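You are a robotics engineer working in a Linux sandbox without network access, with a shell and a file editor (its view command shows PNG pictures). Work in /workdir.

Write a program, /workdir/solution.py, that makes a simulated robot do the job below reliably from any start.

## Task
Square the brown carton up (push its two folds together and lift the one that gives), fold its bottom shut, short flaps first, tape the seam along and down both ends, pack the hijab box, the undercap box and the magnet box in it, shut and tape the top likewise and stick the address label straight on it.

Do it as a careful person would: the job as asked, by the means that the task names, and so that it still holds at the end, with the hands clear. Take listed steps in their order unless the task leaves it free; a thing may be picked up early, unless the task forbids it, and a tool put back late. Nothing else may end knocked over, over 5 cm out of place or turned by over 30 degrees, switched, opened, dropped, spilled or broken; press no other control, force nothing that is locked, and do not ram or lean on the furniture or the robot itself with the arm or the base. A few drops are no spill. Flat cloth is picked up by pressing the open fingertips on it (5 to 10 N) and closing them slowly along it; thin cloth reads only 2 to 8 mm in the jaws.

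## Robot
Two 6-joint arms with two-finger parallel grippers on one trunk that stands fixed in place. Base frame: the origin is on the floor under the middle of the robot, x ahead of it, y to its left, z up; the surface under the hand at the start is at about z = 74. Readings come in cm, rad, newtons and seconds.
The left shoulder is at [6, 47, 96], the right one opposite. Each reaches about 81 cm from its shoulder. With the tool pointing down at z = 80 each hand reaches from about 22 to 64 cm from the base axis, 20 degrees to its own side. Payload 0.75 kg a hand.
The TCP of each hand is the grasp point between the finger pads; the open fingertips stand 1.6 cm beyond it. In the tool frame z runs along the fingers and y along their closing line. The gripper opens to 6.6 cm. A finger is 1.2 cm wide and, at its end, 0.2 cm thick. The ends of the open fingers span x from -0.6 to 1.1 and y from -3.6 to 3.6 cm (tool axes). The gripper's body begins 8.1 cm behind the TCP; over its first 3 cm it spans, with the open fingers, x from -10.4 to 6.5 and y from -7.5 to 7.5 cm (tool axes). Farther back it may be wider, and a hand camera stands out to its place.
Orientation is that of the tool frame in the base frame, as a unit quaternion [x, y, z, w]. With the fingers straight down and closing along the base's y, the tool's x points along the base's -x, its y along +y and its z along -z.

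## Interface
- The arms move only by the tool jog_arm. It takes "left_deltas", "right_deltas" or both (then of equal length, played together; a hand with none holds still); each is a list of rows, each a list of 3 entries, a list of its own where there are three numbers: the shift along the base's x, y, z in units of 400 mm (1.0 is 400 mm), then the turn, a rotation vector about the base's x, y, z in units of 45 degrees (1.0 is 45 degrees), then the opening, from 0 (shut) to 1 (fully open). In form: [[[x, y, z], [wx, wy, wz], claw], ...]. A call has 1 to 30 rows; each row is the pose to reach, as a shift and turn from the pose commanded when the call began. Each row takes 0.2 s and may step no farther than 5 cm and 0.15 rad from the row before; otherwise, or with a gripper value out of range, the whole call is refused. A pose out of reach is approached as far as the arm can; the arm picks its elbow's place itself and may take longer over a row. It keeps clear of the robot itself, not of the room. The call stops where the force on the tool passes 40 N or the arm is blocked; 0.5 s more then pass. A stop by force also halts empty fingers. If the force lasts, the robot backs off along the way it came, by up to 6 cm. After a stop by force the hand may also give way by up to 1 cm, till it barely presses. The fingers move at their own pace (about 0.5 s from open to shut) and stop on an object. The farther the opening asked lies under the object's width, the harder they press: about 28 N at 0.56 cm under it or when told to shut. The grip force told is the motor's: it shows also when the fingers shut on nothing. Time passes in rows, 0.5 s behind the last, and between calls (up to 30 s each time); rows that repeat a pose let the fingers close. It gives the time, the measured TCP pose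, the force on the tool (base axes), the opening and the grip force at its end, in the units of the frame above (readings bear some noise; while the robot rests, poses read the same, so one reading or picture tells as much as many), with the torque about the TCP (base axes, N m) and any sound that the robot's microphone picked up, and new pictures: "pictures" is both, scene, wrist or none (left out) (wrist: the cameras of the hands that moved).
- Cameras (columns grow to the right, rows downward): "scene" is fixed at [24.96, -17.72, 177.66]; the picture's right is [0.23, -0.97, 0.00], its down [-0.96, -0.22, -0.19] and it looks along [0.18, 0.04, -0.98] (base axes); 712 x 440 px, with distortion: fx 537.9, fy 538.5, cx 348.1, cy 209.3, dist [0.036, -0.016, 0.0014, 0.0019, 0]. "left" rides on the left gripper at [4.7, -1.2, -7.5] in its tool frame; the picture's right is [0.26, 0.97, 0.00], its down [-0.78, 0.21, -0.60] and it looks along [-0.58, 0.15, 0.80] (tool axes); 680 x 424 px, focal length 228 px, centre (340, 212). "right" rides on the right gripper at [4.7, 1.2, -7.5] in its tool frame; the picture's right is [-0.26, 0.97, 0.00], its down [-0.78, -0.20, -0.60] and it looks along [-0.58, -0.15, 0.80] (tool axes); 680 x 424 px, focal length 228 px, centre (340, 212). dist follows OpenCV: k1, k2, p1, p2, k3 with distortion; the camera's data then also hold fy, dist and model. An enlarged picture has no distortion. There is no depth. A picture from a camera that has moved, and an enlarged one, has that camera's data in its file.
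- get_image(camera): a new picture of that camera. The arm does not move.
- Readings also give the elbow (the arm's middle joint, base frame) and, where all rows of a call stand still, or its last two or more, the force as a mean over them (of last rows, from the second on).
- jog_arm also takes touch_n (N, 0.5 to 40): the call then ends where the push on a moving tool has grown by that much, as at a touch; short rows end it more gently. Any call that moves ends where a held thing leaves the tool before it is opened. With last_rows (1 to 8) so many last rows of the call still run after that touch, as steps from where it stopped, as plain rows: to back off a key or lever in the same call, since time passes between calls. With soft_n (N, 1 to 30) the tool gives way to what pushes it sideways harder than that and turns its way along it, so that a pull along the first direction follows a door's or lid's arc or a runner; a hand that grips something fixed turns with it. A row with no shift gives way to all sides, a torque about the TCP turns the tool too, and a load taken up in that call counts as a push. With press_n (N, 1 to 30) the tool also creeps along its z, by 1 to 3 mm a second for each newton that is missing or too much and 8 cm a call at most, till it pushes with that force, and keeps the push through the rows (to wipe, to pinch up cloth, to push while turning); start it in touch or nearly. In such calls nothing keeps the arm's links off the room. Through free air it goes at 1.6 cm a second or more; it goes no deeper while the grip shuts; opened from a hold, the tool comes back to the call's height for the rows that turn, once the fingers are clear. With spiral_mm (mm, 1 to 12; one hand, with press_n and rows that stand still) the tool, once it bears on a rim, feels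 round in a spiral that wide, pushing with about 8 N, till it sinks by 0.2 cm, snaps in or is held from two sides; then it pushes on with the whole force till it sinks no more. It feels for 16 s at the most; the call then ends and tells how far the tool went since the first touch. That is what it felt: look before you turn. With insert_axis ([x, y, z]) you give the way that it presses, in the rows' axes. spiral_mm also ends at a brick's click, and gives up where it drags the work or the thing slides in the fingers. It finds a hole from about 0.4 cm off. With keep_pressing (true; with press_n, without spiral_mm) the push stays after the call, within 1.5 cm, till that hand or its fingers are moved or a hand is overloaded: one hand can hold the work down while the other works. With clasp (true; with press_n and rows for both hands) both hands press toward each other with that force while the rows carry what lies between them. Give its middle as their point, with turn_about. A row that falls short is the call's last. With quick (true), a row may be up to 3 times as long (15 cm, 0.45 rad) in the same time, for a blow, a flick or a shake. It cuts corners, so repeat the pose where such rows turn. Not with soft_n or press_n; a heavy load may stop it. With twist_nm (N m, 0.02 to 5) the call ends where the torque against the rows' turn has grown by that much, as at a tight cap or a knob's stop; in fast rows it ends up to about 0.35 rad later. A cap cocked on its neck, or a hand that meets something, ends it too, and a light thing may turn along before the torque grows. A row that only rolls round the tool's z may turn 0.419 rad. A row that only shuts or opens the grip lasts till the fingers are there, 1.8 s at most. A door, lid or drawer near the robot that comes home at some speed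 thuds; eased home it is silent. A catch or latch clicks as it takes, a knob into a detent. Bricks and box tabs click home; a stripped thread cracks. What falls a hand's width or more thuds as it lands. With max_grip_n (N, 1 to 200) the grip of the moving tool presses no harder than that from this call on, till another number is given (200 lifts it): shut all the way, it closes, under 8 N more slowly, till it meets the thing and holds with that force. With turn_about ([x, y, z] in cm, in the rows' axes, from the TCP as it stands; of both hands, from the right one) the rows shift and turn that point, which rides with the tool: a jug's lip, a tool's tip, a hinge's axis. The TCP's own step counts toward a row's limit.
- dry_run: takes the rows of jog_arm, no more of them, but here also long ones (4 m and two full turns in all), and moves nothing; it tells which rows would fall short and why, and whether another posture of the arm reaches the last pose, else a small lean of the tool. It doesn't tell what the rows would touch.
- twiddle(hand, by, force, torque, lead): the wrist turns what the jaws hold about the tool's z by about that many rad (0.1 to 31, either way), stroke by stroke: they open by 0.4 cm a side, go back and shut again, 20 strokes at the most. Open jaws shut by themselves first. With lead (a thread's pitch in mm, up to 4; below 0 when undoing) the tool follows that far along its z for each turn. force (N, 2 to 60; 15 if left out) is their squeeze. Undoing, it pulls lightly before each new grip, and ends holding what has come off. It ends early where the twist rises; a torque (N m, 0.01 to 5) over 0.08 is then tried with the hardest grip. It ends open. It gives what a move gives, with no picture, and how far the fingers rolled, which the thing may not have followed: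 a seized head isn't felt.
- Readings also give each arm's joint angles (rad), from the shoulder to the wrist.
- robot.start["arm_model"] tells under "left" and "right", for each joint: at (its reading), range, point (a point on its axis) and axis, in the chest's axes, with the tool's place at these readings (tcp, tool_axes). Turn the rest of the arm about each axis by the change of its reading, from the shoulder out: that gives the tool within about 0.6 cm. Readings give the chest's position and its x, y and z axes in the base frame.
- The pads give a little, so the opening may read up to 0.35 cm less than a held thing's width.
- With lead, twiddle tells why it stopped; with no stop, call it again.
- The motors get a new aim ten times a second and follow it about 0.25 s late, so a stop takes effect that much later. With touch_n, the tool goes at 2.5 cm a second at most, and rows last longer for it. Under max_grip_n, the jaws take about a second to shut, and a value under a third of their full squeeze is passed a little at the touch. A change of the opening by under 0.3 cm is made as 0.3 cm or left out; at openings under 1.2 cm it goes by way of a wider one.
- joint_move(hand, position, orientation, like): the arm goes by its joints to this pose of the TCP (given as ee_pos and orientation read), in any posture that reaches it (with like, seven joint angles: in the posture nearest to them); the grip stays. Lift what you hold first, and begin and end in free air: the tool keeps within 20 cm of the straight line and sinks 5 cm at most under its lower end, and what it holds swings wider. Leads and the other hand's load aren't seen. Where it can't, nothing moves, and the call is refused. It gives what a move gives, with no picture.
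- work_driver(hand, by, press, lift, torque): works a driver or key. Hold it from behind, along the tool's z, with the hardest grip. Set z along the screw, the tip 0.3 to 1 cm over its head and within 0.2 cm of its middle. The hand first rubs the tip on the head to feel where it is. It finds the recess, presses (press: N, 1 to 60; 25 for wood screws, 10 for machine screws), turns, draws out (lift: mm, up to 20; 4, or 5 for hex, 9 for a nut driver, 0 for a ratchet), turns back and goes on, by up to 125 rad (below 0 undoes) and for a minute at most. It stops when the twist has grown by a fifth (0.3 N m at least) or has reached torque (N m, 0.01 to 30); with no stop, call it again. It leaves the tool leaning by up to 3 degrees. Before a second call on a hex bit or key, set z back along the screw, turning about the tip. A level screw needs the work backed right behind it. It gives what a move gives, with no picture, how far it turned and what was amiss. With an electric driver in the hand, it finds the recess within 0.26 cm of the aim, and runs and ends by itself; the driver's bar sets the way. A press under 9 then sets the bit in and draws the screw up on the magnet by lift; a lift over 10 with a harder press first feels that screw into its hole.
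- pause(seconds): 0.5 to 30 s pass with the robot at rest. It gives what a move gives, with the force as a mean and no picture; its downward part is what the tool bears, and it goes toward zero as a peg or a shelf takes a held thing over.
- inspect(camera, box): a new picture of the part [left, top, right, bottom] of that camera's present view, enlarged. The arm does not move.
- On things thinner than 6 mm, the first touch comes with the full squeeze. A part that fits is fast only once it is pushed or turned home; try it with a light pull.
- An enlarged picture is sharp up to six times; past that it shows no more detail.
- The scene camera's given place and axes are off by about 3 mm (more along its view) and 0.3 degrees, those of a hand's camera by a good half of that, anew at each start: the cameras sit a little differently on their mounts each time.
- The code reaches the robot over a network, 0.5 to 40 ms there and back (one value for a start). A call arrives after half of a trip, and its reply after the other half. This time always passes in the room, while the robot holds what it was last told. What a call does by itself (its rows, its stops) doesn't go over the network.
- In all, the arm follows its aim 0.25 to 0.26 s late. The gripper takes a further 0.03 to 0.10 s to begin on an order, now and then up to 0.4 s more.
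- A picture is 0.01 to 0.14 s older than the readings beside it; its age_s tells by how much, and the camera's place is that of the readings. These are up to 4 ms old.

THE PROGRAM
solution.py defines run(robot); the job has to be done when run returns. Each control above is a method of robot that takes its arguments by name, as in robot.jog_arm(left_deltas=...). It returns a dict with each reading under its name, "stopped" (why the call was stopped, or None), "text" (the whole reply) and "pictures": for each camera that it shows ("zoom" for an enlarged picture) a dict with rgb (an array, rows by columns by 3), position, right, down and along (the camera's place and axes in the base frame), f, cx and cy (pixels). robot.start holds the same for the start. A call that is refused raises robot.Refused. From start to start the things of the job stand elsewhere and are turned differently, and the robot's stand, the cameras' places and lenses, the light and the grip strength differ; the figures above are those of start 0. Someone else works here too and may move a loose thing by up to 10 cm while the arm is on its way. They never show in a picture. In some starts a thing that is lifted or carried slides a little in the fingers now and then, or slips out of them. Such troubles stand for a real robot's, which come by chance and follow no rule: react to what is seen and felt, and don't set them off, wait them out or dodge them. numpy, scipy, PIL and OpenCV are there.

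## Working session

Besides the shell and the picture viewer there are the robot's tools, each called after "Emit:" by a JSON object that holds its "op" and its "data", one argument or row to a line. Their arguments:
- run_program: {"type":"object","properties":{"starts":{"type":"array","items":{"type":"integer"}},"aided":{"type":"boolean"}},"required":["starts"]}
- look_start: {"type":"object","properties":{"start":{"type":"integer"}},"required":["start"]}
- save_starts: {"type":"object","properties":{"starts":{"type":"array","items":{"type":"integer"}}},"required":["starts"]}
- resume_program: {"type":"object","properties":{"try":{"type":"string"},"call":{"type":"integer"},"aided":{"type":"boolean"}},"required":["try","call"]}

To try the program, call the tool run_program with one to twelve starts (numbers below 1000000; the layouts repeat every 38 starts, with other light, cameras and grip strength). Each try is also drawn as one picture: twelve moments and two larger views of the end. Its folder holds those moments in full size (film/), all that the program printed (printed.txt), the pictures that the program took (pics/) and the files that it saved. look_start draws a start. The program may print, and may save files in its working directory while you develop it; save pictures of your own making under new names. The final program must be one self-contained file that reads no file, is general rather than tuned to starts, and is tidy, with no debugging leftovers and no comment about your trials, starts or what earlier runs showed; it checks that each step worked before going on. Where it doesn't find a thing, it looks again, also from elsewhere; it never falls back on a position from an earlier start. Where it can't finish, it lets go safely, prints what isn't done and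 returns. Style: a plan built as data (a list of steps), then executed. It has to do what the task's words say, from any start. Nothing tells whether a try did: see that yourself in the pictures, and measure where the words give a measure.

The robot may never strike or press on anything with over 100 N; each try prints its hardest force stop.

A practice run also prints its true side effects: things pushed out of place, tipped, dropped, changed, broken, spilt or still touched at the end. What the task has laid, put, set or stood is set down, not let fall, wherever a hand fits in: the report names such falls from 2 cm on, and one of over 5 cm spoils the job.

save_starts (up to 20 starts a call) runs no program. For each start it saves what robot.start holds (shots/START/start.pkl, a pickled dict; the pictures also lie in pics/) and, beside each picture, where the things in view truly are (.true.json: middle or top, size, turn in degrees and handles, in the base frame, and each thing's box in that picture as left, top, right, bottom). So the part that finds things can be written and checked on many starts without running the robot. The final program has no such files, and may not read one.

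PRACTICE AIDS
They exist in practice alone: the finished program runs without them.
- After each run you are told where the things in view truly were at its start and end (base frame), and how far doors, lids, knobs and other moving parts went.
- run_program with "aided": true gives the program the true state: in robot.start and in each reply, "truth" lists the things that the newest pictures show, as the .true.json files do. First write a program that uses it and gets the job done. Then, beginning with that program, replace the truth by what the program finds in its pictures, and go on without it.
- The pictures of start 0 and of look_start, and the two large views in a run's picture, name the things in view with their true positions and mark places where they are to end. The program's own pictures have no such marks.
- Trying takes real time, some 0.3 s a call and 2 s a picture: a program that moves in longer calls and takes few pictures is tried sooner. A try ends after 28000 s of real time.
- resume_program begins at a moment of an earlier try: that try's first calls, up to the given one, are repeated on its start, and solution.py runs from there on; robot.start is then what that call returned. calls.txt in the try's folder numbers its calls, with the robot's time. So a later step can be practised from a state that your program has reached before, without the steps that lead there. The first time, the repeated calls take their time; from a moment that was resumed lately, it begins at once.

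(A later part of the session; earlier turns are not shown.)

```bash
cd /workdir; for s in 1003 129; do echo == $s; sed -n '/^>> 10 /,$p' runs/207_start$s/log.txt | sed 's/np.float64//g' | grep -v "^==" | cut -c1-190 | head -44; done
```

```text
== 1003
>> 10 spread the long top flaps call 419 t=786 21:12:40
   fit_standing_carton ([41.0, -10.0, -73.0], (6, 0, 0, 0, 0)) TRUE [40.9, -9.7, -74.0] {'rtf': 0, 'btf': 1, 'rw': 87, 'bw': 93, 'ftf': 1} (79.2, 90) 3.0s
   confirm [0.2, -0.4, 0.0] 2 0.55 0.54
   squeeze 4 missing 0.2 F [2.1, 3.2, 1.5] [-0.6, -4.3, 0.5] lag [0.0, 0.1] give 0.57 0.17
   fit_standing_carton ([37.4, -3.8, -48.6], (6, 0, 6, 0, 0)) TRUE [37.3, -3.8, -49.0] {'btf': 1, 'rtf': 0, 'ltf': 0, 'bw': 92, 'rw': 88} (79.2, 90) 2.9s
   confirm [0.5, 0.7, 0.0] -1 0.28 0.28
   fit_standing_carton ([36.7, -4.9, -45.9], (-42, 0, -36, 0, 0)) TRUE [36.4, -4.7, -46.0] {'btf': -39, 'rtf': 0, 'bw': 92, 'ltf': 0, 'rw': 88} (79.2, 90) 3.5s
>> 11 pack the hijab box call 450 t=854 21:13:29
   fit_standing_carton ([36.7, -4.9, -45.9], (-42, 0, -36, 0, 0)) TRUE [36.4, -4.7, -46.0] {'btf': -39, 'rtf': 0, 'bw': 92, 'ltf': 0, 'rw': 88} (79.2, 90) 3.3s
   look_closely hijab box [39.7, 25.1, 104.8] exp [39.6, 25.1, 104.6] TRUE ([39.3, 25.1, 75.9], 105.0, 0) 0.9s
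   confirm [-0.6, 0.3, 0.0] -3 0.29 0.3
   hold_now hijab box [0.2, 0.0, -0.1] -2.0 0.68
>> 12 pack the undercap box call 475 t=908 21:14:15
   fit_standing_carton ([36.8, -4.9, -45.9], (-42, 0, -36, 0, 0)) TRUE [36.4, -4.7, -46.0] {'btf': -39, 'rtf': 0, 'bw': 92, 'ltf': 0, 'rw': 88} (79.2, 90) 3.1s
   look_closely undercap box [48.3, 15.5, 30.8] exp [48.5, 15.8, 30.1] TRUE ([48.1, 15.7, 75.7], -150.0, 0) 0.8s
   confirm [-0.4, 0.1, 0.0] -1 0.31 0.31
   hold_now undercap box [0.3, 0.0, -0.2] 1.9 0.66
>> 13 pack the magnet box call 500 t=952 21:14:52
   fit_standing_carton ([36.8, -4.9, -45.9], (-42, 0, -36, 0, 0)) TRUE [36.4, -4.7, -46.0] {'btf': -39, 'rtf': 0, 'ltf': 0, 'bw': 92, 'rw': 88} (79.2, 90) 3.6s
   look_closely magnet box [48.8, 26.3, 120.7] exp [48.8, 26.2, 120.7] TRUE ([48.5, 26.1, 75.3], -59.0, 0) 0.9s
   confirm [0.6, -0.1, 0.0] -2 0.38 0.38
   hold_now magnet box [0.2, 0.0, 0.3] 1.2 0.69
>> 14 fold the short top flaps call 525 t=1000 21:15:32
== 129
```

```bash
cd /workdir; cp final_a.py solution.py; sed 's/np.float64//g' runs/207_start129/log.txt | cut -c1-210 | head -36; ls runs/207_start129/pics | grep png | sed -n '14,60p' | tr '\n' ' '
```

```text
== saved s0 call 0 t=0
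>> 0 find the things call 0 t=0 21:02:20
   fit_flat_carton [49.4, -10.5, -89.8] TRUE None 4.4s
== saved s1 call 63 t=90
>> 1 move the boxes out of the way call 63 t=90 21:03:18
   find_boxes h [45.0, 5.0, -179.3] T ([44.4, 4.9, 75.9], 1.0) u [63.4, 6.5, 146.4] T ([62.8, 6.3, 75.7], 146.0) m [49.1, 26.3, 121.0] T ([48.5, 26.1, 75.3], -59.0) 9.8s
   nudge_box left tip [61.8, 7.6, 77.4] shift [-11.3, 6.5, 0.0] press 6 end [52.1, 13.0, 146.4] z [6.7, -1.2, -7.3] 6.6s
   find_boxes h [44.9, 5.0, -179.2] T ([44.4, 4.9, 75.9], 1.0) u [69.2, 0.2, 147.9] T ([68.6, 0.1, 75.7], 148.0) m [49.1, 26.3, 121.5] T ([48.5, 26.1, 75.3], -59.0) 10.6s
   choose_parking [37.5, -4.0, -49.0] [41.0, -10.0, -73.0] h [0.0, -4.6] [41.5, 26.0, 120.0] 5.8s
   look_closely hijab box [44.9, 5.0, 1.5] exp [44.9, 5.0, 0.8] TRUE ([44.4, 4.9, 75.9], 1.0, 0) 0.7s
   hold_now hijab box [-0.4, 0.0, 0.4] 1.9 0.74
   find_boxes h [42.3, 25.5, 120.3] T ([41.7, 25.4, 75.9], 120.0) u [69.2, 0.2, 147.9] T ([68.6, 0.1, 75.7], 148.0) m [49.0, 26.2, 120.8] T ([48.5, 26.1, 75.3], -59.0) 11.0s
   choose_parking [37.5, -4.0, -49.0] [41.0, -10.0, -73.0] h [0.0, -4.6] [41.5, 26.0, -60.0] 6.2s
   look_closely hijab box [42.0, 25.1, -59.0] exp [42.3, 25.5, -59.7] TRUE ([41.7, 25.4, 75.9], 120.0, 0) 0.7s
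   hold_now hijab box [-0.1, 0.0, 0.1] 0.6 0.95
   find_boxes h [42.0, 26.3, 119.1] T ([41.4, 26.1, 75.9], 119.0) u [69.2, 0.2, 147.9] T ([68.6, 0.1, 75.7], 148.0) m [49.0, 26.3, 121.2] T ([48.5, 26.1, 75.3], -59.0) 10.2s
   choose_parking [37.5, -4.0, -49.0] [41.0, -10.0, -73.0] h [28.0, 4.6] [41.5, 26.0, 120.0] 5.9s
   look_closely hijab box [41.4, 26.4, 119.4] exp [42.0, 26.3, 119.1] TRUE ([41.4, 26.1, 75.9], 119.0, 0) 1.5s
   hold_now hijab box [0.0, 0.0, -0.0] -0.3 0.98
   find_boxes h [42.0, 26.0, 119.5] T ([41.4, 25.8, 75.9], 119.0) u [69.2, 0.2, 147.9] T ([68.6, 0.1, 75.7], 148.0) m [49.0, 26.2, 121.0] T ([48.5, 26.1, 75.3], -59.0) 10.7s
   choose_parking [37.5, -4.0, -49.0] [41.0, -10.0, -73.0] h [0.0, -4.6] [41.5, 26.0, -60.0] 6.2s
   look_closely hijab box [41.7, 25.5, -59.7] exp [42.0, 26.0, -60.5] TRUE ([41.4, 25.8, 75.9], 119.0, 0) 0.9s
   hold_now hijab box [0.0, 0.0, 0.0] 0.0 0.98
   find_boxes h [41.7, 26.5, 120.0] T ([41.1, 26.3, 75.9], 120.0) u [69.2, 0.2, 147.9] T ([68.6, 0.1, 75.7], 148.0) m [49.0, 26.2, 121.7] T ([48.5, 26.1, 75.3], -59.0) 10.1s
   choose_parking [37.5, -4.0, -49.0] [41.0, -10.0, -73.0] h [28.0, 4.6] [41.5, 26.0, 120.0] 6.3s
   look_closely hijab box [41.1, 26.5, 120.0] exp [41.7, 26.5, 120.0] TRUE ([41.1, 26.3, 75.9], 120.0, 0) 1.1s
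   hold_now hijab box [0.0, 0.0, -0.0] -0.3 0.98
   find_boxes h [42.1, 26.0, 120.4] T ([41.5, 25.8, 75.9], 120.0) u [69.2, 0.2, 147.7] T ([68.6, 0.1, 75.7], 148.0) m [49.0, 26.2, 121.0] T ([48.5, 26.1, 75.3], -59.0) 12.0s
   choose_parking [37.5, -4.0, -49.0] [41.0, -10.0, -73.0] h [0.0, -4.6] [41.5, 26.0, -60.0] 7.1s
   look_closely hijab box [41.8, 25.6, -59.1] exp [42.1, 26.0, -59.6] TRUE ([41.5, 25.8, 75.9], 120.0, 0) 0.8s
   hold_now hijab box [0.1, 0.0, -0.1] -0.3 0.97
   find_boxes h [42.3, 26.2, 119.7] T ([41.6, 26.0, 75.9], 120.0) u [69.2, 0.2, 147.9] T ([68.6, 0.1, 75.7], 148.0) m [49.0, 26.2, 121.0] T ([48.5, 26.1, 75.3], -59.0) 10.7s
XX call 228 Trouble('a box is out of reach') make_room:2883
   find_boxes h [42.2, 26.2, 119.9] T ([41.6, 26.0, 75.9], 120.0) u [69.2, 0.2, 147.7] T ([68.6, 0.1, 75.7], 148.0) m [49.0, 26.2, 121.0] T ([48.5, 26.1, 75.3], -59.0) 9.8s
   choose_parking [37.5, -4.0, -49.0] [41.0, -10.0, -73.0] h [15.0, 4.6] [41.5, 26.0, 120.0] 6.3s
   look_closely hijab box [41.6, 26.3, 120.4] exp [42.2, 26.2, 119.9] TRUE ([41.6, 26.0, 75.9], 120.0, 0) 0.9s
057_zoom.png 062_scene.png 065_scene.png 067_scene.png 068_scene.png 069_zoom.png 070_scene.png 071_zoom.png 072_scene.png 073_zoom.png 075_scene.png 077_scene.png 078_zoom.png 079_scene.png 080_zoom.png 081_scene.png 082_zoom.png 093_scene.png 094_zoom.png 095_scene.png 096_zoom.png 097_scene.png 098_zoom.png 103_left.png 109_left.png 112_left.png 121_scene.png 122_zoom.png 123_scene.png 124_zoom.png 125_scene.png 126_zoom.png 131_left.png 136_left.png 140_left.png 148_scene.png 149_zoom.png 150_scene.png 151_zoom.png 152_scene.png 153_zoom.png 158_left.png 163_left.png 166_left.png 174_scene.png 175_zoom.png 176_scene.png 
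```

View /workdir/runs/207_start129/film.png

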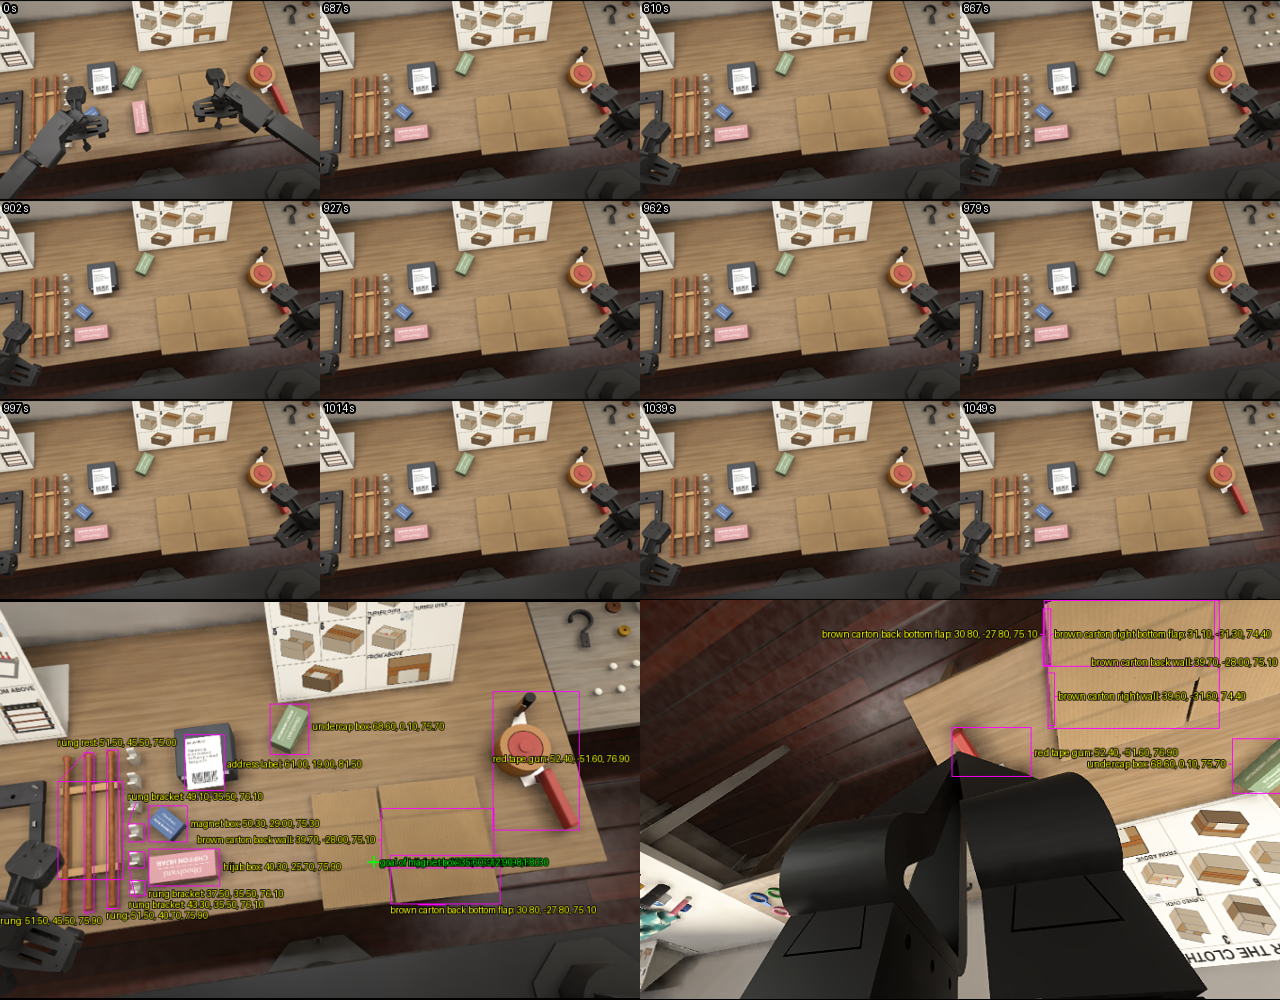

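```bash
cd /workdir; cmp solution.py final_a.py && echo same; wc solution.py; ls -t | head -20; python dev/lint.py 2>&1 | tail -20
```

```text
same
  3161  17574 143356 solution.py
solution.py
runs
dev
final_a.py
src_bak20
build.py
src_bak19
src_bak18
src_bak17
src_bak16
src_bak15
src_bak14
src_bak13
endpics
gt
src
src_bak12
src_bak11
shots
src_bak10
unused top ['run']
unused methods []
dups []
attrs never read set()
```

```bash
cd /workdir; python -m py_compile solution.py && echo compiles; echo '--- imports'; grep -nE '^\s*(import|from) ' solution.py; echo '--- file access / aids / debug'; grep -nE '\bopen\(|pickle|np\.load|np\.save|imread|imwrite|truth|\.true|TODO|XXX|debug|\blog\(' solution.py; echo '--- prints'; grep -n 'print(' solution.py; echo '--- wording'; grep -niE 'trial|earlier run|practice|start [0-9]|layout|tuned' solution.py; echo '--- tail'; tail -90 solution.py
```

```text
compiles
--- imports
6:import itertools
7:import math
8:import re
9:from collections import namedtuple
10:from functools import partial
12:import cv2
13:import numpy as np
14:from scipy import ndimage, optimize, spatial
15:from scipy.spatial.transform import Rotation
--- file access / aids / debug
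643:        self.log = np.log(cv2.GaussianBlur(self.rgb.astype(np.float32), (0, 0), 0.8) + 4)
--- prints
2514:def footprint(box, step=1.4):
2549:        swept = np.vstack([start.toward(nudge.end, share).world(footprint(box)) for share in (0.3, 0.6, 1)])
2592:        self.body, self.hand = Place(0, 0, 0).world(footprint(box)), descent_points(hold)
2602:        self._need(0.6 + 0.6 * margin, Place(0, 0, 0).world(footprint(box, 0.7)),
3150:        print(f'Trying to {step.what}: {trouble}.')
3161:    print('Not done: ' + '; '.join(step.what for step in undone) + '.' if undone else 'All done.')
--- wording
--- tail
    stick_label(job)


def check_label(job):
    find_carton(job)
    spot = job.carton.shifted(*LABEL_SPOT)
    label = job.find('label', lambda view: fit_label(view, spot, job.rim + 0.2, 4), spot.at(up=job.rim), 13)
    if not label.near(spot, 3, 5):
        raise Trouble('the label is not straight')


# --------------------------------------------------------------------------------------------
# The plan
# --------------------------------------------------------------------------------------------

Step = namedtuple('Step', 'what action tries', defaults=(4,))

PLAN = [
    Step('find the things', survey, 2),
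    Step('move the boxes out of the way', make_room, 6),
    Step('square the carton up', square_up),
    Step('stand the carton bottom up', stand_bottom_up),
    Step('fold the short bottom flaps', fold_short_flaps),
    Step('fold the long bottom flaps', fold_long_flaps),
    Step('tape the bottom', tape_seam),
    Step('see that the tape gun is back', tidy_gun_away, 2),
    Step('see that the boxes are out of the way', keep_room),
    Step('turn the carton over', turn_over),
    Step('spread the long top flaps', spread_long_flaps),
    *(Step(f'pack the {box.name}', partial(pack, box=box)) for box in BOXES),
    Step('fold the short top flaps', fold_short_flaps),
    Step('fold the long top flaps', fold_long_flaps),
    Step('tape the top', tape_seam),
    Step('see that the tape gun is back', tidy_gun_away, 2),
    Step('stick the label on', label_carton, 6),
    Step('see that the label is straight', check_label, 2),
]


def back_off(job):
    """Takes the low hands off whatever they touch: back along the fingers, and then up."""
    low = {arm: arm.pose._replace(push=ZERO) for arm in job.body.arms if arm.place()[2] < TABLE + 27}
    if low:
        for up, speed in ((1.5, 1.5), (13.5, 2.5)):
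            job.body.move([{arm: within_reach(arm.hand, moved(pose, up * Z - 3 * pose.R[:, 2]), 6)
                            for arm, pose in low.items()}], speed=speed, may_stop=True)


def put_things_down(job):
    """Puts the tape gun or a box that a hand still holds back where it was taken from."""
    if job.gun_hold and holds_gun(job):
        put_gun_back(job)
    job.right.empty()
    job.gun_hold = None
    if job.held and holds_box(job, job.held.box):
        set_box_down(job, job.held.origin)
    elif job.held:
        let_go(job)
    if not job.pinch:
        job.left.empty()


def attempt(job, action):
    """Runs an action. Gives what went wrong, or None."""
    try:
        action(job)
    except (Trouble, job.robot.Refused) as trouble:
        return str(trouble)
    except (ArithmeticError, LookupError, ValueError, cv2.error) as error:
        return f'the pictures or readings make no sense ({error})'
    return None


def carry_out(job, step):
    for _ in range(step.tries):
        trouble = attempt(job, step.action)
        if trouble is None:
            return True
        print(f'Trying to {step.what}: {trouble}.')
        for remedy in (back_off, put_things_down):
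            attempt(job, remedy)
    return False


def run(robot):
    job, undone = Job(robot), list(PLAN)
    while undone and carry_out(job, undone[0]):
        undone.pop(0)
    attempt(job, Job.stand_clear)
    print('Not done: ' + '; '.join(step.what for step in undone) + '.' if undone else 'All done.')
```

```bash
cd /workdir; ls runs | grep -E '^20[4-7]_' | tr '\n' ' '; echo; for d in runs/206_start*; do echo "== $d"; tail -n 6 $d/printed.txt; done
```

```text
204_start178 205_start178 206_start1000 206_start1001 206_start1002 206_start1003 206_start1004 206_start1005 206_start1006 206_start1007 206_start1008 206_start1009 206_start1010 206_start1011 207_start1003 207_start129 
== runs/206_start1000
Trying to move the boxes out of the way: the hijab box is no longer where it was.
Trying to tape the bottom: the tape does not cover the seam and both ends.
All done.
== runs/206_start1001
All done.
== runs/206_start1002
All done.
== runs/206_start1003
Trying to pack the hijab box: the hijab box is no longer where it was.
Trying to pack the hijab box: a box is out of reach.
Trying to pack the hijab box: a box is out of reach.
Trying to pack the hijab box: a box is out of reach.
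Not done: pack the hijab box; pack the undercap box; pack the magnet box; fold the short top flaps; fold the long top flaps; tape the top; see that the tape gun is back; stick the label on; see that the label is straight.
== runs/206_start1004
All done.
== runs/206_start1005
All done.
== runs/206_start1006
Trying to move the boxes out of the way: the hijab box is no longer where it was.
All done.
== runs/206_start1007
All done.
== runs/206_start1008
Trying to tape the bottom: the arm stopped (stopped in row 5 (right hand): the held thing left the tool; the commanded pose is now the measured one).
All done.
== runs/206_start1009
All done.
== runs/206_start1010
Trying to pack the magnet box: the magnet box is no longer where it was.
All done.
== runs/206_start1011
Trying to spread the long top flaps: the arm stopped (stopped in row 3 (left hand): the force on the tool passed its limit at 40 N (the readings are from after the stop); the commanded pose is now the measured one).
All done.
```

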